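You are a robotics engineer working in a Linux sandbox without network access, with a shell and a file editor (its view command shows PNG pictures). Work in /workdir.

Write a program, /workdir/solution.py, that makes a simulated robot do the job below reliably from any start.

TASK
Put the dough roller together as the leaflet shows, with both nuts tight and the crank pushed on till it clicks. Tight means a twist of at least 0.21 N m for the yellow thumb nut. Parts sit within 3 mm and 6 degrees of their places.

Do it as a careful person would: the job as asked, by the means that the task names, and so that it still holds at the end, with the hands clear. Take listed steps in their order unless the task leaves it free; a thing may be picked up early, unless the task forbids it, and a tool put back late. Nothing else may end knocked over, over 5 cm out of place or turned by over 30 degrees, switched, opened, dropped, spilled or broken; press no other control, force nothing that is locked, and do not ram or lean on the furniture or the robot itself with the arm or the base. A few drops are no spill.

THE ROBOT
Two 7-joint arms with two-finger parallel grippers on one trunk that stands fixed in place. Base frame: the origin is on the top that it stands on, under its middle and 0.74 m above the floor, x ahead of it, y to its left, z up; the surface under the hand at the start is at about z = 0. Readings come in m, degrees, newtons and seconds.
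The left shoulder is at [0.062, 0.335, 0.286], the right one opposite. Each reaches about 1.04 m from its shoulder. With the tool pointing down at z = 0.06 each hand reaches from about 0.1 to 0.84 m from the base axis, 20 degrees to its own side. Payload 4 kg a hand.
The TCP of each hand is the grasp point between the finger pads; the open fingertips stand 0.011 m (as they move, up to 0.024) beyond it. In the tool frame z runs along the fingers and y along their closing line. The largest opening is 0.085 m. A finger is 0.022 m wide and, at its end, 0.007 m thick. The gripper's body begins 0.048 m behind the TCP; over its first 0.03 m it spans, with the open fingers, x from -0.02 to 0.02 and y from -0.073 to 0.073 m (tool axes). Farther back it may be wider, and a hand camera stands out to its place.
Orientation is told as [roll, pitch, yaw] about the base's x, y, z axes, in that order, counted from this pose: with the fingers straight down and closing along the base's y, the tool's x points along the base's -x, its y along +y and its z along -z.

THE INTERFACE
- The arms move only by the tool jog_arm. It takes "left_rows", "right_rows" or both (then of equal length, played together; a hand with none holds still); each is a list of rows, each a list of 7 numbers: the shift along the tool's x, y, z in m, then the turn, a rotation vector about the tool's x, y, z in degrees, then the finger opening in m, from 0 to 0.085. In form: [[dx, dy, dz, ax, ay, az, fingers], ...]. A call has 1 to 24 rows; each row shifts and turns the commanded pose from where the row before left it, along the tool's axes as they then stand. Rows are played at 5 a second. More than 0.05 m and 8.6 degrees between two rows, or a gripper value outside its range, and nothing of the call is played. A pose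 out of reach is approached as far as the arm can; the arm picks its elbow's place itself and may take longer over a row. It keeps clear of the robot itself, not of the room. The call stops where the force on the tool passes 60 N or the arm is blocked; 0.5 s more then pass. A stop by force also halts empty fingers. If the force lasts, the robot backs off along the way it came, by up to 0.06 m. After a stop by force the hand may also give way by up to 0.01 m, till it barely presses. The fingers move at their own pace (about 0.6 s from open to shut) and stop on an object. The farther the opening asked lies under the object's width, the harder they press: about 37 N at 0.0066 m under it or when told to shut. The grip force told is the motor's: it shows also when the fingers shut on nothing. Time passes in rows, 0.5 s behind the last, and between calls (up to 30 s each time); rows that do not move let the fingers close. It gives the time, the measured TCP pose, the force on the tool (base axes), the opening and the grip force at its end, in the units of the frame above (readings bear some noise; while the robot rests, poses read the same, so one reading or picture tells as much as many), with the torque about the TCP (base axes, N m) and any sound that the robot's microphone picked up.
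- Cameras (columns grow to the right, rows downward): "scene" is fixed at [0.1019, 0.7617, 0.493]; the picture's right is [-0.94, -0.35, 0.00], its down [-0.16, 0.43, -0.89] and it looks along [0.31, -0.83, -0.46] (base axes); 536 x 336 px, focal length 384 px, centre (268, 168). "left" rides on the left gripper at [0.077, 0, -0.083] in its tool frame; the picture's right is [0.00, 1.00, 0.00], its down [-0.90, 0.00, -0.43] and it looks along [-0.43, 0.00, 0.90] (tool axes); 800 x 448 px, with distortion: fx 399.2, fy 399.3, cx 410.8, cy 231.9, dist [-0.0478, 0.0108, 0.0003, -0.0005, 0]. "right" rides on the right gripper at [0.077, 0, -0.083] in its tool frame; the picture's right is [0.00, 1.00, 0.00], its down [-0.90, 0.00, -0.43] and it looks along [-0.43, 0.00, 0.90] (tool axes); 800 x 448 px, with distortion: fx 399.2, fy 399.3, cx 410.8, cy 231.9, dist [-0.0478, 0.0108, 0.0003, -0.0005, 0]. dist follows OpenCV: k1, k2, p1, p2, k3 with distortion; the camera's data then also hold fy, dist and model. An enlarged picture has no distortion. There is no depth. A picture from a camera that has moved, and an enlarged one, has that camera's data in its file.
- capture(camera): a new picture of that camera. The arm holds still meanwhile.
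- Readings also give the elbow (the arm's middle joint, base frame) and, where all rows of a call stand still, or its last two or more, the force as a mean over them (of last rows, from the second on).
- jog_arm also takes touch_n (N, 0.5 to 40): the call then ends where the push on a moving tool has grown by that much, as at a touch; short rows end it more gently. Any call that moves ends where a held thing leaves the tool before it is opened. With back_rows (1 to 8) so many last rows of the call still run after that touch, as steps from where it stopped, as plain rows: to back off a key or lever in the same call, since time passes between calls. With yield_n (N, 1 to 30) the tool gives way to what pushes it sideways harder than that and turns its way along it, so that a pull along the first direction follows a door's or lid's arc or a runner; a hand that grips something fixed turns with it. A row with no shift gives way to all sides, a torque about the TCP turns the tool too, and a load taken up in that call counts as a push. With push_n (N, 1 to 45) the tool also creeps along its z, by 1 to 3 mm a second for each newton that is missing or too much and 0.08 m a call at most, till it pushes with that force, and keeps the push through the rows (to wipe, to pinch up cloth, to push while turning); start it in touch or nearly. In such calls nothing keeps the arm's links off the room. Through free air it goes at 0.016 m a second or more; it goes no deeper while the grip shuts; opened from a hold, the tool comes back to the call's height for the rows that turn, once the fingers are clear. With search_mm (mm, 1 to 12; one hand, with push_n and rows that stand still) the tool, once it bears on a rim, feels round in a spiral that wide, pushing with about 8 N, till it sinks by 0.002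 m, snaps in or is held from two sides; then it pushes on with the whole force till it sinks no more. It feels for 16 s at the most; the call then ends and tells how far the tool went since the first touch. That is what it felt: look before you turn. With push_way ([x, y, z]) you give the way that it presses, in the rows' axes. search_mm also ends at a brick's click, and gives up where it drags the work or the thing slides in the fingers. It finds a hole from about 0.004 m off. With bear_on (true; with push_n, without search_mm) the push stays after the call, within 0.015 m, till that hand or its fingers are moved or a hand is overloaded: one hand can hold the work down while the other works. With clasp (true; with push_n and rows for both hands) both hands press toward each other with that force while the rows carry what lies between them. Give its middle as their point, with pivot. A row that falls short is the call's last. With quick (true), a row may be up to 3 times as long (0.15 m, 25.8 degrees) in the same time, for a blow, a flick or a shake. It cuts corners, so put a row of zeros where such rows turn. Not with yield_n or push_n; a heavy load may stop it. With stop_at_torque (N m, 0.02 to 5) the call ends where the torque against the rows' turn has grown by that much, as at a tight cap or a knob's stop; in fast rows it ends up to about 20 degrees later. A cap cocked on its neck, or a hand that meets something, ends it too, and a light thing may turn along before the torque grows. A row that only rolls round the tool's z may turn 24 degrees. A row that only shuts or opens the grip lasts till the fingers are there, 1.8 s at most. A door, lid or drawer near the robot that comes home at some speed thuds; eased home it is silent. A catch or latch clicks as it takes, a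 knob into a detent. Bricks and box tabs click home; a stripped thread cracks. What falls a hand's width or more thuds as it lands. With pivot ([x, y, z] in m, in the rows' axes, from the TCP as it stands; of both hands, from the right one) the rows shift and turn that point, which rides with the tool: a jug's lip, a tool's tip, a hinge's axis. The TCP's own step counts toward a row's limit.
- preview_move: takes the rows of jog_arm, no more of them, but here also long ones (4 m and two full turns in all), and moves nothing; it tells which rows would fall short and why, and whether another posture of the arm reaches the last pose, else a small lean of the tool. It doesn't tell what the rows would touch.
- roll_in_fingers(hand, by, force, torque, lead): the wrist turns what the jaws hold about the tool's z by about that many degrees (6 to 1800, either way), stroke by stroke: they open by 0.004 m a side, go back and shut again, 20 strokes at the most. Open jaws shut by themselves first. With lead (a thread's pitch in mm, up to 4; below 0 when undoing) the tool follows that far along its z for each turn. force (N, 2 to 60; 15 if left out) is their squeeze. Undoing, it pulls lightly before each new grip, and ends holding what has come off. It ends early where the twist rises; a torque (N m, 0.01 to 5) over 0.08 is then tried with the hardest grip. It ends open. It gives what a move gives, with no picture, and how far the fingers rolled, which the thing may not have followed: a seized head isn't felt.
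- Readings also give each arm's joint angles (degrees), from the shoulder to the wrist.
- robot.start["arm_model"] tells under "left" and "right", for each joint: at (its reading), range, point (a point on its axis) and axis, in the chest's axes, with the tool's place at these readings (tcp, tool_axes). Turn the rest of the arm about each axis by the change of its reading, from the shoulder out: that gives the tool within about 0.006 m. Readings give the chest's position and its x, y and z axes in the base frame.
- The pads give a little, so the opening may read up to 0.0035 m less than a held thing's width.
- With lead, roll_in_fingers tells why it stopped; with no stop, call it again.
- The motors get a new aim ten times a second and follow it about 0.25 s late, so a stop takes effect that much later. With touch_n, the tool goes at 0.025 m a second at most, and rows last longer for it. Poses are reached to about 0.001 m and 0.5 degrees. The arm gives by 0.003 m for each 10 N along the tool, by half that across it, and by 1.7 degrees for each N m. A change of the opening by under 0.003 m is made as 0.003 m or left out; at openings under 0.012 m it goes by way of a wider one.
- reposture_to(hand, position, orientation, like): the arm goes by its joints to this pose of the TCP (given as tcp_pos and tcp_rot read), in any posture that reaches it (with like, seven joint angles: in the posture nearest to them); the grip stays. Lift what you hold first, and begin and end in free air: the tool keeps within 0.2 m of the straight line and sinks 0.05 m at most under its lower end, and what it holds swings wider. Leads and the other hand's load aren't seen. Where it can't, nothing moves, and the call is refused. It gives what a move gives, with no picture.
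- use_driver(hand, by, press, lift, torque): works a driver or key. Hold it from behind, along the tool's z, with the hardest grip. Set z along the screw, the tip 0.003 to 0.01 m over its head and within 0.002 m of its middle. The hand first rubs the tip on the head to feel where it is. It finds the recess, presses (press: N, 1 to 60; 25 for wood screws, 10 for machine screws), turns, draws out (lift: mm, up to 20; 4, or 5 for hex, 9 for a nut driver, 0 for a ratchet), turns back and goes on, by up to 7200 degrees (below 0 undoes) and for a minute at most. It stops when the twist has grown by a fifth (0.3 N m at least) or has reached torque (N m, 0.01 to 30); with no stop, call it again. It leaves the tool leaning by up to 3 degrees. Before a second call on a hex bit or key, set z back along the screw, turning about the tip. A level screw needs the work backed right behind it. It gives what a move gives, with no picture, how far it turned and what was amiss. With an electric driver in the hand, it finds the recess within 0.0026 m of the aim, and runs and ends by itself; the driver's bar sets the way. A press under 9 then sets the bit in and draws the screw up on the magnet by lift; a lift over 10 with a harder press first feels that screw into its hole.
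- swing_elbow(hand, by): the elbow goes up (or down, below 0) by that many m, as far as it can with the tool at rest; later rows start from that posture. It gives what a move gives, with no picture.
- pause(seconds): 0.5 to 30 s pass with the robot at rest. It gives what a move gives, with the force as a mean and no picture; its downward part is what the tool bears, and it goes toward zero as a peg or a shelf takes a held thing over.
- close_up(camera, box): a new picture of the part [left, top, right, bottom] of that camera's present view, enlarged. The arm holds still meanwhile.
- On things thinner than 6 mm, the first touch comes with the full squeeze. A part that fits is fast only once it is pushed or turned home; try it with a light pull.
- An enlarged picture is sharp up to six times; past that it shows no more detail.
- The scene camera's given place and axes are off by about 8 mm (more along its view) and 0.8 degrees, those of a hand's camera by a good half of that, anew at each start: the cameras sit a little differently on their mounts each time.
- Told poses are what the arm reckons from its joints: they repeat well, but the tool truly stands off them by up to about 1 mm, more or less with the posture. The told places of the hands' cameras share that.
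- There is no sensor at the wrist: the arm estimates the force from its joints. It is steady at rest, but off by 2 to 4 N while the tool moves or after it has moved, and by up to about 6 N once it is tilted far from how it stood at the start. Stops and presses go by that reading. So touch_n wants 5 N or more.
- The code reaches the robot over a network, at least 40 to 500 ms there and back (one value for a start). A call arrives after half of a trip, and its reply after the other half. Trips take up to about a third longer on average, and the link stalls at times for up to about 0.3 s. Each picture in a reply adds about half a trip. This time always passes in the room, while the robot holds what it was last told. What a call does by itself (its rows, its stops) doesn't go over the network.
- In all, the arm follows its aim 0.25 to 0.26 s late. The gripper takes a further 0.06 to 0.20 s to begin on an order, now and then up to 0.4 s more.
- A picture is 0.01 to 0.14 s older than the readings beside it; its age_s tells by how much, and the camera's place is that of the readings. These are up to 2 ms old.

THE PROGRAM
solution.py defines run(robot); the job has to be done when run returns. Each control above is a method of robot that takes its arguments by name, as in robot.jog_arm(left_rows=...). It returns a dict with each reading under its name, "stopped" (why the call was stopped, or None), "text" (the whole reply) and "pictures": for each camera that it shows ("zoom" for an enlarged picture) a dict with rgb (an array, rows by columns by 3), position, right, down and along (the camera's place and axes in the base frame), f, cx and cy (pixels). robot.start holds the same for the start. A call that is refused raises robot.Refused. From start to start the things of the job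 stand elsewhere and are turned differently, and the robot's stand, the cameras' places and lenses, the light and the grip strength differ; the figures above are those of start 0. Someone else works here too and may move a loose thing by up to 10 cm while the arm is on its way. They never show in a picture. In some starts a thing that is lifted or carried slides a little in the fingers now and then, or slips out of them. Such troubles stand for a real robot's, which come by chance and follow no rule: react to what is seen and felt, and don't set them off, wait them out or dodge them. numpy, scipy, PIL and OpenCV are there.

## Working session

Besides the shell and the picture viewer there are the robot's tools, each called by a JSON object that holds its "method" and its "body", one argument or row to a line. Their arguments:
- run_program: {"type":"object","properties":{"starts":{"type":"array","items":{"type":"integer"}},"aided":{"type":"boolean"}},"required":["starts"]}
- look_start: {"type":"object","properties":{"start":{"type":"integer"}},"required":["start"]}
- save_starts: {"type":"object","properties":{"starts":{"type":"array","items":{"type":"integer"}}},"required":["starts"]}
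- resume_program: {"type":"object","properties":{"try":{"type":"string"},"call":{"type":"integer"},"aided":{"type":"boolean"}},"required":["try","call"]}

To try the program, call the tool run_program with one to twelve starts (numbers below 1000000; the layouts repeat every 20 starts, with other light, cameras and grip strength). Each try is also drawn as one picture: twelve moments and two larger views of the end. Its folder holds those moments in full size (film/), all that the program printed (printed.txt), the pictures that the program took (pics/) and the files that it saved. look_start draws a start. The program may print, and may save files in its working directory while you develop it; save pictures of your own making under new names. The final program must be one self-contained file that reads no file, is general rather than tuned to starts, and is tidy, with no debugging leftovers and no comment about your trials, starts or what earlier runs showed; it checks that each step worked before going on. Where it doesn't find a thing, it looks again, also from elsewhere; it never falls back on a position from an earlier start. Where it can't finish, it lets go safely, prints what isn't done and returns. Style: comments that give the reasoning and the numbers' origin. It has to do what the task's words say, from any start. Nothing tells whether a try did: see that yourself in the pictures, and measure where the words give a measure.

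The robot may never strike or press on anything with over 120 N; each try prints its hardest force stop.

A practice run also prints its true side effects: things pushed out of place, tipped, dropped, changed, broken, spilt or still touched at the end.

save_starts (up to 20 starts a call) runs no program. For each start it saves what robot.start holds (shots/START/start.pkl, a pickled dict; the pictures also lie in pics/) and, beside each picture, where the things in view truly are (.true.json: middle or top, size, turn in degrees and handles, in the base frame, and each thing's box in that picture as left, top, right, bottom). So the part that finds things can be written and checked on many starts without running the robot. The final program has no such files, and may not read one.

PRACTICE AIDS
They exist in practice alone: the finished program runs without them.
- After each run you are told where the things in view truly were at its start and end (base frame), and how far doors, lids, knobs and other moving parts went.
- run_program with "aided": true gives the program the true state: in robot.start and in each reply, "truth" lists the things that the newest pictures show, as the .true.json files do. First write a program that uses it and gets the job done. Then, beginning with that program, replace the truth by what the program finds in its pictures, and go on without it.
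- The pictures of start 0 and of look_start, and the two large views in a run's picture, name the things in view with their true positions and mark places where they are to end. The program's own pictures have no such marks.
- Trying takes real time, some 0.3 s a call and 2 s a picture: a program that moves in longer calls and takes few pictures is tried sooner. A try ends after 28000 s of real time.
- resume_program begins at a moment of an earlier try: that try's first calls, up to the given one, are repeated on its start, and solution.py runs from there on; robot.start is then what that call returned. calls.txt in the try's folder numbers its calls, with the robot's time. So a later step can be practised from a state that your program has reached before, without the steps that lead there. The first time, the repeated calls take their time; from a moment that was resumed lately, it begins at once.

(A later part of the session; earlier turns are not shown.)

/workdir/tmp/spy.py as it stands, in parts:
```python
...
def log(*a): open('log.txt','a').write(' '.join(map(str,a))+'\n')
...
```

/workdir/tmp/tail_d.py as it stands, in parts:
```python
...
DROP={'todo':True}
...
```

```bash
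cd /workdir && cat > tmp/ev <<'EOF'
#!/bin/bash
# events
grep -E '^(STEP|PLAN|PRINT|EXAMINE|DROP|GOT|REFUSED|Trace)|TRUTH' $1/log.txt | sed -E "s/array//g; s/ +/ /g; s/([0-9])\.[0-9]+([] ])/\1\2/g; s/Trouble: //; s/ is not between the fingers as meant/ lost/" | grep -v -e '^STEP' -e TRUTH -e ' lost' -e '^REFUSED' | uniq -c | sed -E 's/^ +1 //; s/^ +//; s/ slide [0-9]+//' | cut -c1-${2:-120}
EOF
chmod +x tmp/ev; tmp/ev runs/021_start105
```

```text
PLAN white block left 2 [ 135 -177 13 ] rank 0 tilt 10 1.0s
DROP white block
EXAMINE white block [ 69 -191 13 ] -> white block [ 70 -192 13 ] 0 63
PLAN white block right 3 [195 189 13 ] rank 0 tilt 0 0.9s
GOT white block held err [ 0 0 -1] [-0 1 -0]
PLAN white block right 3 [196 190 13 ] rank 0 tilt 0 0.8s
DROP white block
EXAMINE white block [218 209 11 ] -> white block [219 209 11 ] 2 158
PLAN white block left 3 [ 70 -192 13 ] rank 0 tilt 20 0.3s
PRINT no clear way for the left hand.
PLAN white block left 3 [ 70 -192 13 ] rank 0 tilt 20 0.3s
GOT white block held err [-0 -0 -0] [0 3 0]
PLAN red block left 0 [443 105 21 ] rank 0 tilt 0 0.4s
DROP red block
EXAMINE red block [463 56 11 ] -> red block [463. 57 11 ] 2 178
PLAN red block right 1 [ 201 -104 21 ] rank 0 tilt 10 0.2s
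PRINT the red block lies otherwise than it seemed.
EXAMINE red block [188 -22 21 ] -> red block [188 -23 21 ] 0 74
PLAN red block left 3 [188 -23 21 ] rank 0 tilt 30 0.1s
GOT red block held err [ 0 -0 -0] [0 0 0]
PLAN red block left 3 [188 -24 21 ] rank 0 tilt 20 0.1s
DROP red block
EXAMINE red block [170 -29 18. ] -> red block [171 -29 18. ] 1 13
PLAN red block left 9 [465 58 11 ] rank 2 tilt 30 table 3.1s
PRINT reposture_to was refused: it found no way there; nothing moved.
PLAN red block left 9 [464 55 11 ] rank 2 tilt 30 table 3.3s
PRINT reposture_to was refused: it found no way there; nothing moved.
PLAN red block right 9 [464 55 11] rank 2 tilt 30 table 3.7s
PRINT no clear way for the right hand.
PLAN red block right 9 [465 57 11 ] rank 2 tilt 30 table 3.2s
PRINT no clear way for the right hand.
PLAN red block right 10 [465 56 11 ] rank 2 tilt 15 table 2.8s
PRINT no clear way for the right hand.
PLAN red block right 11 [465 57 11 ] rank 2 tilt 15 table 2.7s
PRINT no clear way for the right hand.
PLAN red block left 11 [466 57 11 ] rank 2 tilt 15 table 2.5s
EXAMINE red block [ 179 -233 23] -> red block [ 178 -235 21 ] 0 0
PLAN red block left 1 [ 178 -235 21 ] rank 0 tilt 0 0.1s
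GOT red block held err [ 1 -1 -0] [-0 -0 0]
PLAN blue block left 0 [ 35. -105 14] rank 0 tilt 0 0.1s
DROP blue block
11 PRINT no clear way for the right hand.
PRINT FAILED blue block the blue block could not be mounted
12 PRINT no clear way for the right hand.
PRINT FAILED blue block the blue block could not be mounted
PLAN thumb nut left 2 [ 243 -337 9. ] rank 0 tilt 15 table 20.2s
PLAN thumb nut left 0 [399 480 9. ] rank 0 tilt 0 0.4s
DROP thumb nut
EXAMINE thumb nut [432 449 9. ] -> thumb nut [432 449 9. ] 2 176
PLAN thumb nut left 2 [ 239 -407 9. ] rank 0 tilt 15 table 11.2s
PLAN thumb nut left 0 [ 159 -140 9. ] rank 0 tilt 0 0.4s
GOT thumb nut held err [-0 -0 -0] [ 0 -0 -0]
PLAN thumb nut left 1 [ 159 -139 9. ] rank 0 tilt 0 0.4s
DROP thumb nut
EXAMINE thumb nut [ 140 -143 9. ] -> thumb nut [ 141 -143 9. ] 0 -1
PLAN thumb nut left 1 [ 141 -143 9. ] rank 0 tilt 0 0.5s
GOT thumb nut held err [ 1 -0 -1 ] [0 0 0]
PLAN feed table right 0 [ 441 -166 13. ] rank 0 tilt 0 0.3s
DROP feed table
EXAMINE feed table [ 442 -162 13. ] -> feed table [ 442 -163 13. ] 0 -7
PLAN feed table right 0 [ 442 -163 13. ] rank 0 tilt 0 0.3s
GOT feed table held err [ 0 -0 -0] [-0 -0 -0]
PLAN top plate left 1 [ 321 -214 17] rank 0 tilt 0 0.2s
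DROP top plate
EXAMINE top plate [ 317 -214 17] -> top plate [ 317 -214 17] 0 179
PLAN top plate left 1 [ 317 -214 17] rank 0 tilt 10 0.2s
GOT top plate held err [ 0 -0 -2] [ 0 -0 -0]
PLAN crank right 1 [ 551 -245 12] rank 0 tilt 0 0.1s
DROP crank
EXAMINE crank [ 657 -171 12] -> crank [ 657 -172 12] 1 79
PRINT FAILED crank no hand can take the crank as it lies
PLAN wooden roller left 0 [414 293 33 ] rank 0 tilt 0 0.3s
DROP wooden roller
EXAMINE wooden roller [414 293 33 ] -> wooden roller [414 293 33 ] 0 18
PLAN wooden roller left 0 [414 293 33 ] rank 0 tilt 0 0.2s
GOT wooden roller held err [-0 -0 -1] [ 0 -0 -0]
PLAN steel roller right 1 [342 254 33 ] rank 0 tilt 0 0.2s
DROP steel roller
EXAMINE steel roller [339 256 20] -> steel roller [340 263 33 ] 0 18
PLAN steel roller right 1 [340 263 33 ] rank 0 tilt 10 0.2s
PRINT the steel roller lies otherwise than it seemed.
PLAN steel roller left 1 [342 256 33 ] rank 0 tilt 10 0.2s
GOT steel roller held err [-0 -0 -1] [0 0 0]
PRINT The dough roller is put together.
```

```bash
cd /workdir && ls src tmp | head -120 && wc -l src/*.py && cat tmp/build.py
```

```text
src:
a_geom.py
b_parts.py
c_view.py
d_arm.py
e_find.py
f_cell.py
g_survey.py
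h_plan.py
i_hand.py
j_job.py

tmp:
D_left.pkl
D_right.pkl
O.pkl
a.png
b.png
base.py
build.py
cl
data.py
dev.py
dev0.py
e1.py
e2.py
e3.py
e4.py
e5.py
e6.py
e7.py
e8.py
ed.py
ev
fd.pkl
fd2.pkl
ins
kin.py
lay.png
lay.py
lg
m.py
o1
o2
seat.py
show.py
spy.py
src_ctx2
st.py
t1.py
t10.py
t11.py
t12.py
t13.py
t14.py
t2.py
t20.py
t21.py
t22.py
t23.py
t24.py
t25.py
t26.py
t27.py
t3.py
t4.py
t5.py
t6.py
t7.py
t8.py
t9.py
tail_a.py
tail_b.py
tail_c.py
tail_d.py
tail_f.py
tail_survey.py
   183 src/a_geom.py
   251 src/b_parts.py
   281 src/c_view.py
   215 src/d_arm.py
   213 src/e_find.py
   142 src/f_cell.py
   191 src/g_survey.py
   164 src/h_plan.py
   359 src/i_hand.py
    54 src/j_job.py
  2053 total
import glob,sys,pickle,base64
a=sys.argv[1:]
s=''.join(open(f).read() for f in sorted(glob.glob('/workdir/src/*.py')))
st=None
if a and a[0]=='-r':
    with open(a[1]+'/states.pkl','rb') as f:
        while True:
            tag,st=pickle.load(f)
            if tag==a[2]:break
    print('resume at call',st['n']);a=a[3:]
for f in a: s+='\n\n'+open(f).read()
if a: s+='\nSTATE='+(f'pickle.loads(base64.b64decode({base64.b64encode(pickle.dumps(st))!r}))' if st else 'None')+'\n'
open('/workdir/solution.py','w').write(s)
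```

```bash
cd /workdir && cat src/a_geom.py src/b_parts.py
```

```text
import collections
import functools
import itertools

import cv2
import numpy as np
from scipy.optimize import least_squares
from scipy.spatial import ConvexHull
from scipy.spatial.distance import cdist
from scipy.spatial.transform import Rotation

MM = 0.001


# ---------------------------------------------------------------- poses
# A pose is a 4 x 4 matrix from a thing's own axes to the base frame, in metres.

def shift(x=0.0, y=0.0, z=0.0):
    pose = np.eye(4)
    pose[:3, 3] = x, y, z
    return pose


def turn(x=0.0, y=0.0, z=0.0):
    """Turn by a rotation vector given in degrees."""
    pose = np.eye(4)
    pose[:3, :3] = cv2.Rodrigues(np.radians([x, y, z]).astype(float))[0]
    return pose


def inv(pose):
    back = np.eye(4)
    back[:3, :3] = pose[:3, :3].T
    back[:3, 3] = -pose[:3, :3].T @ pose[:3, 3]
    return back


def apply(pose, points):
    return np.asarray(points) @ pose[:3, :3].T + pose[:3, 3]


def rotvec(pose):
    """Rotation vector of a pose, in degrees."""
    return Rotation.from_matrix(pose[:3, :3]).as_rotvec(degrees=True)


def nudged(pose, step):
    """The pose shifted by step[:3] (m) and turned about its own origin by step[3:] (rad), in its parent's axes."""
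    out = pose.copy()
    out[:3, :3] = cv2.Rodrigues(np.asarray(step[3:], float))[0] @ pose[:3, :3]
    out[:3, 3] += step[:3]
    return out


def raised(pose, by):
    return shift(z=by) @ pose


def tilt_of(pose, axis=2):
    """Angle (degrees) between one of the pose's axes and the vertical, either way up."""
    return np.degrees(np.arccos(min(abs(pose[2, axis]), 1.0)))


def heading(pose):
    """Direction of the pose's x axis on the table, in degrees."""
    return np.degrees(np.arctan2(pose[1, 0], pose[0, 0]))


def levelled(pose):
    """The pose stood squarely on the table."""
    return shift(*pose[:2, 3]) @ turn(z=heading(pose))


def cube(middle, half):
    return middle + half * np.array(list(itertools.product((-1, 1), repeat=3)))


def angle_between(a, b):
    return np.degrees(np.arctan2(np.linalg.norm(np.cross(a, b)), np.dot(a, b)))


def wrap(degrees, period=360.0):
    return (degrees + period / 2) % period - period / 2


# ---------------------------------------------------------------- shapes

class Solid:
    """A convex piece: the hull of some corners, grown by a rounding radius."""

    def __init__(self, corners_mm, rounding_mm=0.0, shade=''):
        self.corners = np.asarray(corners_mm, float) * MM
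        self.rounding = rounding_mm * MM
        self.shade = shade
        normals = np.unique(np.round(ConvexHull(self.corners).equations[:, :3], 6) + 0.0, axis=0)
        if rounding_mm:
            bevels = np.array([a + b for a, b in itertools.combinations(normals, 2) if abs(a @ b) < 0.5])
            normals = np.vstack([normals, bevels / np.linalg.norm(bevels, axis=1)[:, None]])
        self.planes = np.column_stack([normals, -(self.corners @ normals.T).max(0) - self.rounding])


def box(xs, ys, zs, rounding=0.0, shade=''):
    spans = [(min(span) + rounding, max(span) - rounding) for span in (xs, ys, zs)]
    return Solid(list(itertools.product(*spans)), rounding, shade)


def slab(outline_xz, ys, rounding=0.0, shade=''):
    """A convex outline in the x-z plane, drawn out along y."""
    return Solid([(x, y, z) for x, z in outline_xz for y in ys], rounding, shade)


def circle(axis, centre, radius, sides=24):
    angles = np.arange(sides) * 2 * np.pi / sides
    points = np.tile(np.asarray(centre, float), (sides, 1))
    points[:, (axis + 1) % 3] += radius * np.cos(angles)
    points[:, (axis + 2) % 3] += radius * np.sin(angles)
    return points


def lathe(axis, centre, profile, shade=''):
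    """A convex round piece; profile lists (place along the axis, radius)."""
    # The 24 flats lie on average 0.6 % inside their corners.
    rings = [circle(axis, np.add(centre, np.eye(3)[axis] * at), radius * 1.006) for at, radius in profile]
    return Solid(np.vstack(rings), 0.0, shade)


class Shape:
    """A rigid thing: convex pieces, and the rims of holes and end faces as (axis, side it opens to, centre, radius)."""

    def __init__(self, solids, holes=()):
        self.solids = solids
        self.holes = [(np.eye(3)[axis] * side, np.array(centre) * MM, circle(axis, centre, radius) * MM)
                      for axis, side, centre, radius in holes]
        self.planes = np.vstack([solid.planes for solid in solids])
        self.first_plane = np.cumsum([0] + [len(solid.planes) for solid in solids[:-1]])
        self.shades = np.array([solid.shade for solid in solids])
        self.corners = np.vstack([solid.corners for solid in solids])
        lows = np.array([solid.corners.min(0) - solid.rounding for solid in solids])
        highs = np.array([solid.corners.max(0) + solid.rounding for solid in solids])
        self.box_middles, self.box_halves = (lows + highs) / 2, (highs - lows) / 2
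        self.middle, self.half = (lows.min(0) + highs.max(0)) / 2, (highs.max(0) - lows.min(0)) / 2
        self.radius = np.linalg.norm(self.half)

    def ray_depths(self, pose, rays):
        """For rays from the origin of the frame that pose leads to: how far along each meets each piece."""
        back = inv(pose)
        slope = (rays @ back[:3, :3].T) @ self.planes[:, :3].T
        height = self.planes[:, :3] @ back[:3, 3] + self.planes[:, 3]
        at = -height / np.where(np.abs(slope) < 1e-12, 1e-12, slope)
        enter = np.maximum.reduceat(np.where(slope < 0, at, -np.inf), self.first_plane, axis=1)
        leave = np.minimum.reduceat(np.where(slope >= 0, at, np.inf), self.first_plane, axis=1)
        return np.where((enter < leave) & (leave > 0), enter, np.inf)

    def distance(self, pose, points):
        """Each point's distance from the boxes around the pieces; below zero inside."""
        beyond = np.abs(apply(inv(pose), points)[:, None] - self.box_middles) - self.box_halves
        return (np.linalg.norm(np.maximum(beyond, 0), axis=2) + np.minimum(beyond.max(2), 0)).min(1)


# The robot's moving parts are rows of balls, (x, y, z, radius) each: their distances are quick to find.

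def beads(start, end, radius):
    count = int(np.linalg.norm(np.subtract(end, start)) / radius) + 2
    return np.column_stack([np.linspace(start, end, count), np.full(count, radius)])


def placed(pose, balls):
    return np.column_stack([apply(pose, balls[:, :3]), balls[:, 3]])


def gap_to_bodies(balls, bodies):
    """Least distance from the balls to the (shape, pose) pairs; 0.1 m stands for anything more."""
    least = 0.1
    for shape, pose in bodies:
        near = balls[np.linalg.norm(balls[:, :3] - apply(pose, shape.middle), axis=1) - balls[:, 3]
                     < shape.radius + max(least, 0)]
        if len(near):
            least = min(least, (shape.distance(pose, near[:, :3]) - near[:, 3]).min())
    return least


def gap_to_balls(balls, others):
    return (cdist(balls[:, :3], others[:, :3]) - balls[:, 3:] - others[:, 3]).min()


# ---------------------------------------------------------------- the kit
# Sizes are in mm, measured on enlarged pictures of the parts. The frame's origin is under the middle of its foot;
# its x points away from the feed table's brackets and its -y to the crank's side.

SLOT_X, SLOT_Y = 20.0, 75.4
FOOT_TOP, SILL, POST_TOP, STUD_TOP = 14.0, 50.0, 150.0, 168.5
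STUDS = [(SLOT_X - 21.6, SLOT_Y), (SLOT_X + 21.6, -SLOT_Y)]
PEG_X, PEG_Y, BRACKET_TOP, PEG_TOP = -60.4, 40.2, 89.5, 95.5
WHITE_HEIGHT, RED_HEIGHT, BLUE_HEIGHT = 26.6, 42.8, 29.1
PLATE_THICK, HANDLE_TOP, COLLAR_FACE, SHAFT_END = 7.0, 29.0, -104.5, -119.4
CRANK_ARM, HUB_LENGTH, CRANK_SEAT = 49.7, 25.0, -103.5


def frame_shape():
    solids = [box((-80, 80), (-92, 92), (1, FOOT_TOP), 1.5, 'green')]
    for side, stud in zip((1, -1), STUDS):
        post, bracket = (side * (SLOT_Y - 7), side * (SLOT_Y + 7)), (side * (PEG_Y - 6), side * (PEG_Y + 6))
        solids += [box((SLOT_X - 29.7, SLOT_X + 29.7), post, (10, SILL), 1.2, 'green'),
                   box((SLOT_X - 29.7, SLOT_X - 13.6), post, (SILL - 2, POST_TOP), 1.2, 'green'),
                   box((SLOT_X + 13.6, SLOT_X + 29.7), post, (SILL - 2, POST_TOP), 1.2, 'green'),
                   lathe(2, (*stud, 0), [(POST_TOP, 4), (STUD_TOP - 2.6, 4), (STUD_TOP, 2.85)], 'steel'),
                   box((-70.3, -52.4), bracket, (10, BRACKET_TOP), 1.2, 'green'),
                   box((-70.3, -22.2), bracket, (BRACKET_TOP - 12, BRACKET_TOP), 1.2, 'green'),
                   lathe(2, (PEG_X, side * PEG_Y, 0), [(BRACKET_TOP, 4), (PEG_TOP - 2.1, 4), (PEG_TOP, 2.4)], 'steel')]
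    return Shape(solids)


def block_shape(height, notch_below, notch_above, shade):
    """A core that slides between two posts, with a flange on either face and notches for the shafts."""
    solids = []
    for half, ys in ((18, (7.8, 11.7)), (18, (-11.7, -7.8)), (13, (-7.8, 7.8))):
        corners = [(half, 2), (half, height - 2), (half - 2, height), (half - 2, 0)]
        corners += [(8.4, height), (3.5, height - 6.5)] if notch_above else [(0, height)]
        corners += [(8.4, 0), (3.5, 6.5)] if notch_below else [(0, 0)]
        solids += [slab([(side * x, z) for x, z in corners], ys, 0, shade) for side in (1, -1)]
        solids.append(box((-3.5, 3.5), ys, (6.5 * notch_below, height - 6.5 * notch_above), 0, shade))
    return Shape(solids)


def roller_shape(shade, long_stub):
    def turned(profile, shade='steel'):
        return lathe(1, (0, 0, 0), profile, shade)

    solids = [turned([(-62.2, 18), (-60.2, 20), (60.2, 20), (62.2, 18)], shade), turned([(62.2, 6), (89, 6)]),
              turned([(-62.2, 6), (-100 if long_stub else -89, 6)])]
    if long_stub:
        solids += [turned([(-100, 9), (COLLAR_FACE, 9)]), turned([(COLLAR_FACE, 6), (SHAFT_END + 2.8, 6), (SHAFT_END, 4)])]
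    # A steel end face mirrors the table, so its rim shows more clearly than its outline.
    return Shape(solids, [(1, side, (0, side * 62.2, 0), 18) for side in (1, -1)])


FRAME = frame_shape()
# The plate's rim mirrors the table, so only its top face shows an outline.
PLATE_SHAPE = Shape([box((-31, 31), (-87.5, 87.5), (PLATE_THICK - 0.3, PLATE_THICK), 0, 'steel'),
                     box((-6.8, 6.8), (-27.5, 27.5), (PLATE_THICK - 1.5, HANDLE_TOP), 1.5, 'dark')],
                    [(2, 1, (x - SLOT_X, y, PLATE_THICK), 5.1) for x, y in STUDS])
NUT_SHAPE = Shape([lathe(2, (0, 0, 0), [(7, 14.5), (18, 14.5)], 'yellow'), lathe(2, (0, 0, 0), [(0, 9), (7, 9)], 'yellow')],
                  [(2, 1, (0, 0, 18), 4.4), (2, -1, (0, 0, 0), 4.4)])
FEED_SHAPE = Shape([box((-34, 34), (-62, 62), (0, 6), 0, 'white')]
                   + [box((-34, 28), (side * 56, side * 62), (5, 26), 0.5, 'white') for side in (1, -1)],
                   [(2, face, (-18.1, side * PEG_Y, 3 + 3 * face), 4.85) for side in (1, -1) for face in (1, -1)])
# The crank's origin is in the mouth of its hub, which opens toward +y; its arm points along -z.
CRANK_SHAPE = Shape([lathe(1, (0, 0, 0), [(0, 12), (-HUB_LENGTH, 12)], 'steel'),
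                     box((-6.5, 6.5), (-HUB_LENGTH, -18), (-55.6, 0), 0.5, 'steel'),
                     lathe(1, (0, 0, -CRANK_ARM), [(-25, 8.9), (-31, 11.6), (-65, 11.6), (-71, 8.9)], 'dark')],
                    [(1, 1, (0, 0, 0), 8.2)])
# The stand on which the rollers wait, 40 mm either side of its middle.
REST_AXIS = 33.5
ROLLER_REST = Shape([box((-70, 70), (side * 66, side * 85), (0, 22), 0, 'wood') for side in (1, -1)]
                    + [box((side * 56, side * 70), (-85, 85), (0, 12), 0, 'wood') for side in (1, -1)]
                    + [box((x - 14, x + 14), (y - 5, y + 5), (0, 36), 0, 'wood') for x in (40, -40) for y in (75, -75)])
# The leaflet's stand is a wedge; its origin is the middle of the sheet's lower edge, and its z runs up the sheet.
LEAFLET_LEAN = 36
LEAFLET = Shape([slab([(0, 0), (0, 326), (156, 112)], (-210, 210))])


def fingertip(opening):
    """How far the fingertips stand beyond the TCP: the fingers swing on links of 57.5 mm, 37 mm out when open."""
    return np.sqrt(0.0575 ** 2 - (opening / 2 - 0.0057) ** 2) - 0.0331


# A way to hold a part: the tool's pose in the part's axes, and the part's width between the pads.
Grip = collections.namedtuple('Grip', 'pose width')


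def pinches(point, closing, width, beyond, angles=(0,), approach=(0, 0, -1)):
    """Grips across a point, with the fingertips that far beyond it, swung by these angles about the closing line."""
    grips = []
    for angle, flip in itertools.product(angles, (0, 180)):
        pose = shift(*np.multiply(point, MM))
        pose[:3, :3] = np.column_stack([np.cross(closing, approach), closing, approach])
        grips.append(Grip(pose @ turn(y=angle) @ turn(z=flip) @ shift(z=beyond * MM - fingertip(width * MM)), width * MM))
    return grips


def standing(shape, pose):
    """The pose raised or lowered till the shape touches the table."""
    return raised(pose, -apply(pose, shape.corners)[:, 2].min())


def lying(shape, *turns):
    """Poses of the shape on the table, turned by each of these rotation vectors."""
    return [standing(shape, turn(*vector)) for vector in turns]


def tipped(shape, pose, axis, angle):
    """The standing pose tipped on to an edge; None unless it would rock back even from half as far again."""
    middle = shift(*apply(pose, shape.middle))
    poses = [standing(shape, middle @ turn(*axis * angle * share) @ inv(middle) @ pose) for share in (1, 1.4, 1.5)]
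    return poses[0] if apply(poses[2], shape.middle)[2] >= apply(poses[1], shape.middle)[2] else None


class Kind:
    """One sort of part.

    rests: the ways it can lie on the table, from the handiest on; twins: turns that leave it looking the same;
    round_about: the axis about which any turn does so; grips: those it can be mounted with; spare_grips: those that
    serve to turn it over or move it."""

    def __init__(self, name, shape, rests, twins, grips, spare_grips=(), round_about=None):
        self.name, self.shape, self.rests, self.round_about = name, shape, rests, round_about
        self.twins = [np.eye(4)] + list(twins)
        self.grips, self.spare_grips = list(grips), list(spare_grips)
        # The shade that most of it has.
        self.shade = shape.shades[np.prod(shape.box_halves, axis=1).argmax()]
        cells = [np.linspace(-half, half, int(half.max() / 0.01) + 2) + middle
                 for middle, half in zip(shape.box_middles, shape.box_halves)]
        spots = np.vstack([list(itertools.product(*cell.T)) for cell in cells])
        spots = spots[np.unique(np.round(spots / 0.012), axis=0, return_index=True)[1]]
        self.balls = np.column_stack([spots, np.zeros(len(spots))])

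    def offset(self, pose, other):
        """How far (m) and by how much (degrees) two poses differ, leaving out turns that change nothing."""
        distance = np.linalg.norm(apply(pose, self.shape.middle) - apply(other, self.shape.middle))
        if self.round_about is None:
            return distance, min(np.linalg.norm(rotvec(inv(pose @ twin) @ other)) for twin in self.twins)
        axis = self.round_about
        return distance, min(angle_between((pose @ twin)[:3, axis], other[:3, axis]) for twin in self.twins)

    def same(self, pose, other, metres, degrees):
        distance, angle = self.offset(pose, other)
        return distance < metres and angle < degrees

    def rank(self, pose):
        """Which of its rests the pose is nearest to."""
        return int(np.argmin([min(np.linalg.norm(((pose @ twin)[2] - rest[2]) * [1, 1, 1, 10]) for twin in self.twins)
                              for rest in self.rests]))

    def headings(self, rest):
        """The turns about the vertical worth trying for a part that lies so; long parts need finer steps."""
        upright = tilt_of(rest) < 1
        if upright and self.round_about == 2:
            return [0]
        return range(0, 180 if upright and len(self.twins) > 1 else 360, 15 if self.shape.radius < 0.06 else 8)


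class Part:
    """One part and where it is; doubtful while it is not sure which way up it lies."""

    def __init__(self, kind, pose, doubtful=False):
        self.kind, self.pose, self.doubtful = kind, pose, doubtful

    @property
    def body(self):
        return self.kind.shape, self.pose

    @property
    def middle(self):
        return apply(self.pose, self.kind.shape.middle)


X, Y, Z = np.eye(3)
LEANS = (0, 10, -10, 20, -20, 30, -30)
ALL_ROUND = range(0, 360, 15)


def block_kind(shade, height, notch_below, notch_above):
    shape = block_shape(height, notch_below, notch_above, shade)
    rests = lying(shape, (0, 0, 0), (0, 90, 0), (90, 0, 0)) + ([] if notch_below == notch_above else lying(shape, (0, 180, 0)))
    # Held by its flanges near the top, a block gets deepest into its slot before the hand meets the frame.
    grips = pinches((0, 0, height - 8), Y, 23.4, 7, LEANS)
    middle = (0, 0, height / 2)
    # The shallower of these grips stay above a nut or a plate that lies against the block.
    spare = [grip for closing, width, beyond in ((Y, 23.4, 2), (Y, 23.4, -5), (X, 36, 1), (X, 36, -5))
             for grip in pinches(middle, closing, width, beyond, ALL_ROUND)]
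    return Kind(f'{shade} block', shape, rests, [turn(z=180)], grips, spare)


def roller_kind(name, shade, long_stub):
    shape = roller_shape(shade, long_stub)
    return Kind(name, shape, [shift(z=REST_AXIS * MM), *lying(shape, (0, 0, 0))], [] if long_stub else [turn(z=180)],
                pinches((0, 0, 0), X, 40, 10, LEANS), round_about=1)


WHITE = block_kind('white', WHITE_HEIGHT, False, True)
RED = block_kind('red', RED_HEIGHT, True, True)
BLUE = block_kind('blue', BLUE_HEIGHT, True, False)
STEEL = roller_kind('steel roller', 'steel', True)
WOOD = roller_kind('wooden roller', 'wood', False)
PLATE = Kind('top plate', PLATE_SHAPE, [np.eye(4)], [turn(z=180)], pinches((0, 0, 19), X, 13, 8, LEANS),
             pinches((0, 0, 19), X, 13, 6, (40, -40, 50, -50)))
AROUND = [(np.cos(angle), np.sin(angle), 0) for angle in np.radians(range(0, 180, 30))]
NUT = Kind('thumb nut', NUT_SHAPE, lying(NUT_SHAPE, (0, 0, 0), (0, 90, 0), (0, 180, 0)),
           [turn(z=angle) for angle in range(30, 360, 30)],
           [grip for closing in AROUND for grip in pinches((0, 0, 12.5), closing, 29.5, 7)],
           [grip for closing in AROUND for z in (12.5, 9) for grip in pinches((0, 0, z), closing, 29.5, 2, ALL_ROUND)],
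           round_about=2)
FEED = Kind('feed table', FEED_SHAPE, [np.eye(4)], [],
            [grip for side in (1, -1) for grip in pinches((-6, side * 59, 17), Y, 6, 8, LEANS)])
# The crank is held by its arm's faces, midway between hub and handle: then a pad pushes it on, not just friction.
CRANK = Kind('crank', CRANK_SHAPE, lying(CRANK_SHAPE, (0, -90, 0), (0, 90, 0)), [],
             [grip for up in (1, -1) for grip in pinches((0, -21.5, -25), Y, 7, 5, approach=(-up, 0, 0))],
             [grip for up in (1, -1) for grip in pinches((0, -3.5, 0), Z, 24, 5, LEANS, (-up, 0, 0))])


def at(x, y, z):
    return shift(x * MM, y * MM, z * MM)


# One of the leaflet's steps, in the frame's axes. goals: the poses that count as seated. waypoints: where, in mm from
# the seat, the part is lined up by eye; the last one lies just outside what guides it home. slide: how many mm it may
# be left to slide down its guides, where the hand cannot follow it all the way.
Step = collections.namedtuple('Step', 'kind goals waypoints slide')
WHITE_TOP = SILL + WHITE_HEIGHT
RED_TOP = WHITE_TOP + RED_HEIGHT
# A shaft of 6 mm radius lies in a notch 6.5 mm deep.
LOWER_AXIS, UPPER_AXIS = WHITE_TOP - 0.5, RED_TOP - 0.5


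def from_above(kind, x, y, z, heights, slide=0):
    return Step(kind, [at(x, y, z) @ twin for twin in kind.twins], [(0, 0, height - z) for height in heights], slide)


def block_steps(kind, z):
    return [from_above(kind, SLOT_X, side * SLOT_Y, z, (STUD_TOP + 12, POST_TOP + 4), 36) for side in (1, -1)]


STEPS = [*block_steps(WHITE, SILL),
         from_above(STEEL, SLOT_X, 0, LOWER_AXIS, (STUD_TOP + 35, LOWER_AXIS + 24), 6),
         *block_steps(RED, WHITE_TOP),
         from_above(WOOD, SLOT_X, 0, UPPER_AXIS, (STUD_TOP + 35, UPPER_AXIS + 24), 6),
         *block_steps(BLUE, RED_TOP),
         from_above(PLATE, SLOT_X, 0, POST_TOP, (STUD_TOP + 25, STUD_TOP + 4)),
         *[from_above(NUT, *stud, POST_TOP + PLATE_THICK, (STUD_TOP + 25, STUD_TOP + 5)) for stud in STUDS],
         # The feed table's far edge ends under the top plate, so it comes in from the near side.
         Step(FEED, [at(PEG_X + 18.1, 0, BRACKET_TOP)], [(-25, 0, 95), (-20, 0, 16), (0, 0, PEG_TOP + 4 - BRACKET_TOP)], 0),
         # The crank goes on at any angle.
         Step(CRANK, [at(SLOT_X, CRANK_SEAT, LOWER_AXIS) @ turn(y=angle) for angle in range(-90, 91, 5)],
              [(0, -45, 60), (0, -35, 0), (0, SHAFT_END - CRANK_SEAT - 6, 0)], 0)]
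```

```bash
cd /workdir && cat src/d_arm.py src/f_cell.py
```

```text
# ---------------------------------------------------------------- the arms

class Trouble(Exception):
    """Something did not go as meant."""


class Hopeless(Trouble):
    """A trouble that another try will not mend."""


WIDE = 0.085
# The tool's pose at orientation [0, 0, 0], and the hand camera's in the tool's axes.
TOOL_DOWN = np.diag([-1.0, 1.0, -1.0, 1.0])
CAMERA_LEAN = 25.5
CAMERA = shift(0.077, 0, -0.083) @ turn(y=-CAMERA_LEAN) @ turn(z=90)
PICTURE_SIZE = np.array([800, 448])


@functools.cache
def hand_balls(opening_mm):
    """The gripper and its camera in the tool's axes. The links' sizes (mm) are those of a Robotiq 2F-85."""
    inner, tip = opening_mm / 2, fingertip(opening_mm * MM) / MM
    hinge = np.array([inner + 7.5, tip - 44.5])
    knuckle, pivot = hinge + [18, -6.5], np.array([30.6, -83])
    swing = np.radians(-7.4 + 46 * (85 - opening_mm) / 85)
    crank = pivot + 31.8 * np.array([np.cos(swing), np.sin(swing)])
    links = [((inner + 3.7, tip - 3.7), (inner + 3.7, tip - 34), 3.7, (-7.5, 0, 7.5)),
             ((inner + 6.5, tip - 22), hinge + [2, 0], 6, (-5, 5)), (hinge, knuckle, 7, (-7, 7)),
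             (knuckle, crank, 8, (-6, 6)), (crank, pivot, 9, (-5, 5)), (hinge, (13.2, -77), 7, (-13, 0, 13))]
    balls = [beads((x, side * start[0], start[1]), (x, side * end[0], end[1]), radius)
             for start, end, radius, xs in links for x in xs for side in (1, -1)]
    balls += [beads((0, -22, -82), (0, 22, -82), 21), beads((0, -8, -115), (0, 8, -115), 38),
              beads((50, 0, -110), (78, 0, -95), 20), beads((60, -30, -147), (60, 30, -147), 20), [[-38, 0, -99, 23]]]
    return np.vstack(balls) * MM


def vantage(point, distance, azimuth, elevation):
    """The tool's pose at which its camera looks at the point from that far, along that bearing and so steeply down."""
    pose = turn(z=azimuth) @ turn(y=elevation + CAMERA_LEAN - 90) @ TOOL_DOWN
    return shift(*(point - apply(pose @ CAMERA, [0, 0, distance]))) @ pose


class Arm:
    """One arm with its hand and camera. It is always used with joint 3 at zero: that keeps the elbow up, over the
    table and away from the walls."""

    # Some degrees inside the joints' ranges; beyond about 130 degrees of joint 7 the arm swings its elbow out.
    LOWEST = np.array([-165, -110, -90, 12, -90, -110, -132])
    HIGHEST = np.array([165, 110, 90, 141, 90, 113, 132])

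    def __init__(self, cell, name):
        self.cell, self.name, self.side = cell, name, 1 if name == 'left' else -1
        start = cell.robot.start
        model = start['arm_model'][name]
        self.pivots = np.add(model['point'], start['chest position'])
        self.axes, self.model_joints = np.array(model['axis']), np.array(model['at'])
        self.model_tool = shift(*np.add(model['tcp'], start['chest position']))
        self.model_tool[:3, :3] = Rotation.from_matrix(np.array(model['tool_axes']).T).as_matrix()
        # With all joints at zero the arm stands straight up, which shows its lengths and each joint's sense.
        pivots, axes, tool = self.chain(np.zeros(7))
        self.senses = np.sign(axes.sum(1))
        self.shoulder = np.append(pivots[0, :2], pivots[1, 2])
        self.lengths = np.diff([*pivots[1::2, 2], tool[2, 3]])
        self.straight = tool[:3, :3]
        self.lens = start['pictures'][name]
        self.optics, self.table_hue = NOMINAL_OPTICS, None
        # The opening last asked of the fingers.
        self.order = WIDE
        # What the hand carries, and that part's pose in the tool's axes.
        self.load = self.held = None
        self.park_at(self.shoulder[1])

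    def park_at(self, y):
        """Where the hand waits: well above the things on the table, with joint 7 near the middle of its range."""
        self.park = shift(0.30, y, 0.40) @ turn(z=180) @ TOOL_DOWN

    def reading(self, what):
        return np.array(self.cell.reading[f'{self.name}_{what}'])

    @property
    def pose(self):
        pose = shift(*self.reading('tcp_pos'))
        pose[:3, :3] = Rotation.from_euler('xyz', self.reading('tcp_rot'), degrees=True).as_matrix()
        return pose @ TOOL_DOWN

    @property
    def joints(self):
        return self.reading('joint angles')

    @property
    def opening(self):
        return float(np.clip(self.reading('grip_width'), 0, WIDE))

    def chain(self, joints):
        """The joints' pivots and axes, and the tool's pose."""
        pose, pivots, axes = np.eye(4), [], []
        for pivot, axis, angle in zip(self.pivots, self.axes, joints - self.model_joints):
            pivots.append(apply(pose, pivot))
            axes.append(pose[:3, :3] @ axis)
            link = turn(*axis * angle)
            link[:3, 3] = pivot - link[:3, :3] @ pivot
            pose = pose @ link
        return np.array(pivots), np.array(axes), pose @ self.model_tool

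    def solve(self, pose):
        """Joint angles for the tool's pose, or None where it is out of reach."""
        upper, fore, hand = self.lengths
        x, y, z = apply(pose, [0, 0, -hand]) - self.shoulder
        cosine = (x * x + y * y + z * z - upper ** 2 - fore ** 2) / (2 * upper * fore)
        if abs(cosine) > 1:
            return None
        bend = np.arccos(cosine)
        lift = np.arctan2(np.hypot(x, y), z) - np.arctan2(fore * np.sin(bend), upper + fore * cosine)
        bearing = np.arctan2(y, x)
        forearm = turn(z=np.degrees(bearing)) @ turn(y=np.degrees(lift + bend))
        wrist = forearm[:3, :3].T @ pose[:3, :3] @ self.straight.T
        way = 1 if wrist[0, 2] >= 0 else -1
        angles = [bearing, lift, 0, bend, np.arctan2(way * wrist[1, 2], way * wrist[0, 2]),
                  way * np.arccos(np.clip(wrist[2, 2], -1, 1)), np.arctan2(way * wrist[2, 1], -way * wrist[2, 0])]
        joints = np.degrees(angles) * self.senses
        return joints if np.all((joints >= self.LOWEST) & (joints <= self.HIGHEST)) else None

    def balls(self, joints, opening=None, tool=None):
        """The arm in three lots: its column and upper arm, its forearm and wrist, its hand."""
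        pivots, _, reckoned = self.chain(joints)
        tool = reckoned if tool is None else tool
        shoulder, elbow, wrist = self.shoulder, pivots[3], pivots[5]
        near = np.vstack([beads(shoulder * [1, 1, 0], shoulder, 0.05), beads(shoulder, elbow, 0.05), [[*shoulder, 0.07]]])
        far = np.vstack([[[*elbow, 0.07], [*wrist, 0.06]], beads(elbow, wrist, 0.045),
                         beads(wrist, apply(tool, [0, 0, -0.16]), 0.044)])
        return near, far, placed(tool, hand_balls(round((self.opening if opening is None else opening) / MM)))

    def outline_balls(self):
        """The whole arm as it stands now."""
        return np.vstack(self.balls(self.joints, tool=self.pose))

    # ---- moving

    def jog(self, rows, **how):
        """Play the rows; tells whether they ran to their end."""
        for first in range(0, len(rows), 24):
            if self.cell.act('jog_arm', **{f'{self.name}_rows': rows[first:first + 24]}, **how)['stopped']:
                return False
        return True

    def rows(self, target, step):
        """Rows along the straight line to the target, each of this length and 8 degrees at the most."""
        start = self.pose
        way, twist = target[:3, 3] - start[:3, 3], rotvec(inv(start) @ target)
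        count = int(max(np.linalg.norm(way) / step, np.linalg.norm(twist) / 8)) + 1
        return [[*map(float, way / count @ (start @ turn(*twist * k / count))[:3, :3]), *map(float, twist / count),
                 self.order] for k in range(count)]

    def line(self, target, step=0.025):
        """A straight move through free air. Rows count from the arm's aim, which lies ahead of it after a push."""
        for _ in range(3):
            if not self.jog(self.rows(target, step)):
                break
            if np.linalg.norm(self.pose[:3, 3] - target[:3, 3]) < 0.003:
                return
        if self.cell.reading['stopped'] or np.linalg.norm(self.pose[:3, 3] - target[:3, 3]) > 0.006:
            raise Trouble(f"the {self.name} hand stopped short: {self.cell.reading['stopped']}")

    def home_in(self, target):
        """A short exact move. Friction leaves the hand up to a millimetre off its aim, so the rest is made up for."""
        for _ in range(4):
            if np.linalg.norm(self.pose[:3, 3] - target[:3, 3]) < 0.55 * MM:
                break
            self.line(target, 0.01)

    def feel(self, target, newtons=8, step=0.004):
        """A slow straight move that ends at a touch; tells whether it got there without one."""
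        return self.jog(self.rows(target, step), touch_n=newtons)

    def hold_still(self, rows=1, **how):
        return self.jog([[0, 0, 0, 0, 0, 0, self.order]] * rows, **how)

    def press(self, way, newtons, **how):
        """Creep along that way (base axes) till the push is so great."""
        self.hold_still(4, push_n=newtons, push_way=(way @ self.pose[:3, :3]).tolist(), **how)

    def set_opening(self, opening):
        self.order = float(np.clip(opening, 0, WIDE))
        self.hold_still(2)

    def swing(self, target):
        """Go by the joints, each turning evenly to its angle for the target."""
        orientation = Rotation.from_matrix((target @ TOOL_DOWN)[:3, :3]).as_euler('xyz', degrees=True)
        reply = self.cell.act('reposture_to', hand=self.name, position=target[:3, 3].tolist(),
                              orientation=orientation.tolist(), like=self.solve(target).tolist())
        if np.linalg.norm(self.pose[:3, 3] - target[:3, 3]) > 0.01:
            raise Trouble(f"the {self.name} arm stopped on its way: {reply['stopped']}")

    # ---- looking

    def look(self, points=None):
        """A picture from the hand's camera; given points, one enlarged to hold them."""
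        self.cell.settle()
        if points is None:
            picture = self.cell.robot.capture(camera=self.name)['pictures'][self.name]
        else:
            local = apply(inv(self.pose @ CAMERA @ self.optics.mount), points)
            pixels = local[:, :2] / np.maximum(local[:, 2:], 0.02) * self.lens['f'] + [self.lens['cx'], self.lens['cy']]
            low, high = np.clip([pixels.min(0), pixels.max(0)], 0, PICTURE_SIZE)
            half = PICTURE_SIZE / 2 * np.clip(((high - low) / PICTURE_SIZE).max(), 1 / 6, 1)
            middle = np.clip((low + high) / 2, half, PICTURE_SIZE - half)
            window = [int(round(edge)) for edge in (*middle - half, *middle + half)]
            picture = self.cell.robot.close_up(camera=self.name, box=window)['pictures']['zoom']
        view = View(picture, self.optics, self.table_hue)
        view.robot = np.vstack([arm.outline_balls() for arm in self.cell.arms])
        # The camera's own housing is behind its lens.
        view.robot = view.robot[np.linalg.norm(view.robot[:, :3] - view.told[:3, 3], axis=1) > view.robot[:, 3] + 0.02]
        return view


# ---------------------------------------------------------------- the workplace

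# The mast between the arms (mm): its round foot, its neck, its bracket and its pole, which leans back by 12 degrees.
MAST = Shape([box((-47, 47), (-30, 30), (0, 48)), box((-30, 30), (-47, 47), (0, 48)), box((-40, 40), (-40, 40), (0, 48)),
              box((-38, 38), (-28, 28), (48, 85)), box((-130, 74), (-27, 27), (84, 108)),
              *[box((-15 - 0.21 * z, 36 - 0.21 * z), (-16, 16), (z, z + 140)) for z in range(108, 800, 140)]])


class Cell:
    """The robot, and what is known of the things around it."""

    def __init__(self, robot):
        self.robot, self.reading, self.still = robot, robot.start, False
        self.arms = [Arm(self, name) for name in ('left', 'right')]
        self.frame = self.table = None
        self.walls, self.fixtures = [], [(MAST, np.eye(4))]
        self.loose, self.mounted, self.sounds = [], [], []

    def act(self, control, **arguments):
        try:
            self.reading = getattr(self.robot, control)(**arguments)
        except self.robot.Refused as refusal:
            raise Trouble(f'{control} was refused: {refusal}') from refusal
        self.still = False
        if self.reading.get('heard'):
            self.sounds.append(str(self.reading['heard']))
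        return self.reading

    def settle(self):
        """The arm creeps for a second after a move, and a picture is older than its readings."""
        if not self.still:
            self.act('pause', seconds=1.2)
            self.still = True

    def other(self, arm):
        return self.arms[arm is self.arms[0]]

    def bodies(self, without=None):
        frame = [] if self.frame is None else [(FRAME, self.frame)]
        return self.fixtures + frame + [part.body for part in self.loose + self.mounted if part is not without]

    def move_frame(self, pose):
        for part in self.mounted:
            part.pose = levelled(pose) @ inv(self.frame) @ part.pose
        self.frame = levelled(pose)

    def assembly(self):
        """The frame with all that has been mounted, as one shape."""
        return Shape(FRAME.solids + [Solid(apply(inv(self.frame) @ part.pose, solid.corners) / MM, solid.rounding / MM, solid.shade)
                                     for part in self.mounted for solid in part.kind.shape.solids])

    def set_table(self, limits):
        """The walls rise where the table ends, on the right and on the far side."""
        self.table = limits
        right, far = limits[0, 1] / MM, limits[1, 0] / MM
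        self.walls = [(Shape([box((-1000, 1000), (right - 200, right), (0, 1500)),
                              box((far, far + 200), (-1000, 1000), (0, 1500))]), np.eye(4))]
        for arm in self.arms:
            arm.park_at(max(arm.side * 0.47, limits[0, 1] + 0.14))

    def on_table(self, point, margin=0.015):
        return np.all(point[:2] > self.table[0] + margin) and np.all(point[:2] < self.table[1] - margin)

    def over_foot(self, point):
        return np.all(np.abs(apply(inv(self.frame), point)[:2]) < FRAME.half[:2])

    def gap(self, arm, joints, bodies, others, opening=None, tool=None):
        """How far the arm at these joints keeps from the bodies, from the other arm's balls and from itself."""
        near, far, hand = arm.balls(joints, opening, tool)
        # The links' outlines are known less well than the hand's, hence 10 mm more for them.
        links = np.vstack([near, far]) + [0, 0, 0, 0.01]
        whole = np.vstack([links, hand])
        return min(gap_to_bodies(whole, bodies + self.walls), gap_to_balls(whole, others) - 0.01, gap_to_balls(hand, near) - 0.01,
                   (far[:, 2] - far[:, 3]).min() - 0.01)

    def way_gap(self, arm, poses):
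        """The least gap, load included, along the way through these poses, and the greatest that its ends allow."""
        stops = [arm.joints] + [arm.solve(pose) for pose in poses]
        if any(joints is None for joints in stops):
            return -1.0, 0.0
        bodies, others, gaps = self.bodies(), self.other(arm).outline_balls(), []
        for start, end in itertools.pairwise(stops):
            for joints in np.linspace(start, end, int(np.abs(end - start)[:6].max() / 2.5 + abs(end - start)[6] / 12) + 2):
                tool = arm.chain(joints)[2]
                gap = min(self.gap(arm, joints, bodies, others), tool[2, 3] - 0.03)
                if arm.load:
                    load = placed(tool @ arm.held, arm.load.kind.balls)
                    robot = np.vstack([others, arm.balls(joints)[0]])
                    gap = min(gap, gap_to_bodies(load, bodies + self.walls), gap_to_balls(load, robot), load[:, 2].min())
                gaps.append(gap)
        return min(gaps), min(gaps[0], gaps[-1])

    def travel(self, arm, target):
        """Bring the hand through free air to the target: directly, or else over the top of things."""
        def overhead(pose, z):
            lifted = raised(pose, max(z - pose[2, 3], 0))
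            if arm.solve(lifted) is None:
                # Straight above is out of reach, so turn the hand upright at an easy distance from the shoulder.
                out = apply(pose, [0, 0, -arm.lengths[2]])[:2] - arm.shoulder[:2]
                out *= np.clip(np.linalg.norm(out), 0.3, 0.45) / np.linalg.norm(out)
                across = np.degrees(np.arctan2(pose[1, 1], pose[0, 1]))
                lifted = shift(*(arm.shoulder[:2] + out), z) @ turn(z=across - 90) @ TOOL_DOWN
            return lifted

        if arm.solve(target) is None:
            raise Trouble(f'the {arm.name} hand cannot reach there')
        start, heights = arm.pose, (0.18, 0.26, 0.33, 0.40)
        routes = [[target]] + [[overhead(start, z), overhead(target, z), target] for z in heights]
        routes += [[overhead(start, z), arm.park, overhead(target, z), target] for z in heights]
        spares = []
        for route in routes:
            least, allowed = self.way_gap(arm, route)
            # 30 mm leave room for a load that hangs askew; where the ends are tighter, the way may be as tight.
            spares.append(least - min(0.03, allowed - 0.002))
            if spares[-1] >= 0:
                break
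        if max(spares) < -0.02 or max(spares) < -0.012 and allowed < 0.03:
            raise Trouble(f'no clear way for the {arm.name} hand')
        for pose in routes[int(np.argmax(spares))]:
            way = inv(arm.pose) @ pose
            if np.linalg.norm(rotvec(way)) > 5 or np.linalg.norm(pose[:2, 3] - arm.pose[:2, 3]) > 0.02:
                arm.swing(pose)
            elif np.linalg.norm(way[:3, 3]) > 0.002:
                arm.line(pose)

    def send_home(self, arm):
        if np.linalg.norm(arm.pose[:3, 3] - arm.park[:3, 3]) > 0.02:
            self.travel(arm, arm.park)

    def take_turn(self, arm):
        """One arm works at a time; the other waits at its side."""
        self.send_home(self.other(arm))

    def unfold(self):
        """From any starting posture to the parking places, above the 0.27 m of the leaflet."""
        for arm in self.arms:
            arm.line(raised(arm.pose, max(0.39 - arm.pose[2, 3], 0)))
        # The hand that is farther out to its side goes first, so that it is out of the other's way.
        for arm in sorted(self.arms, key=lambda arm: -arm.side * arm.pose[1, 3]):
            arm.swing(arm.park)
```

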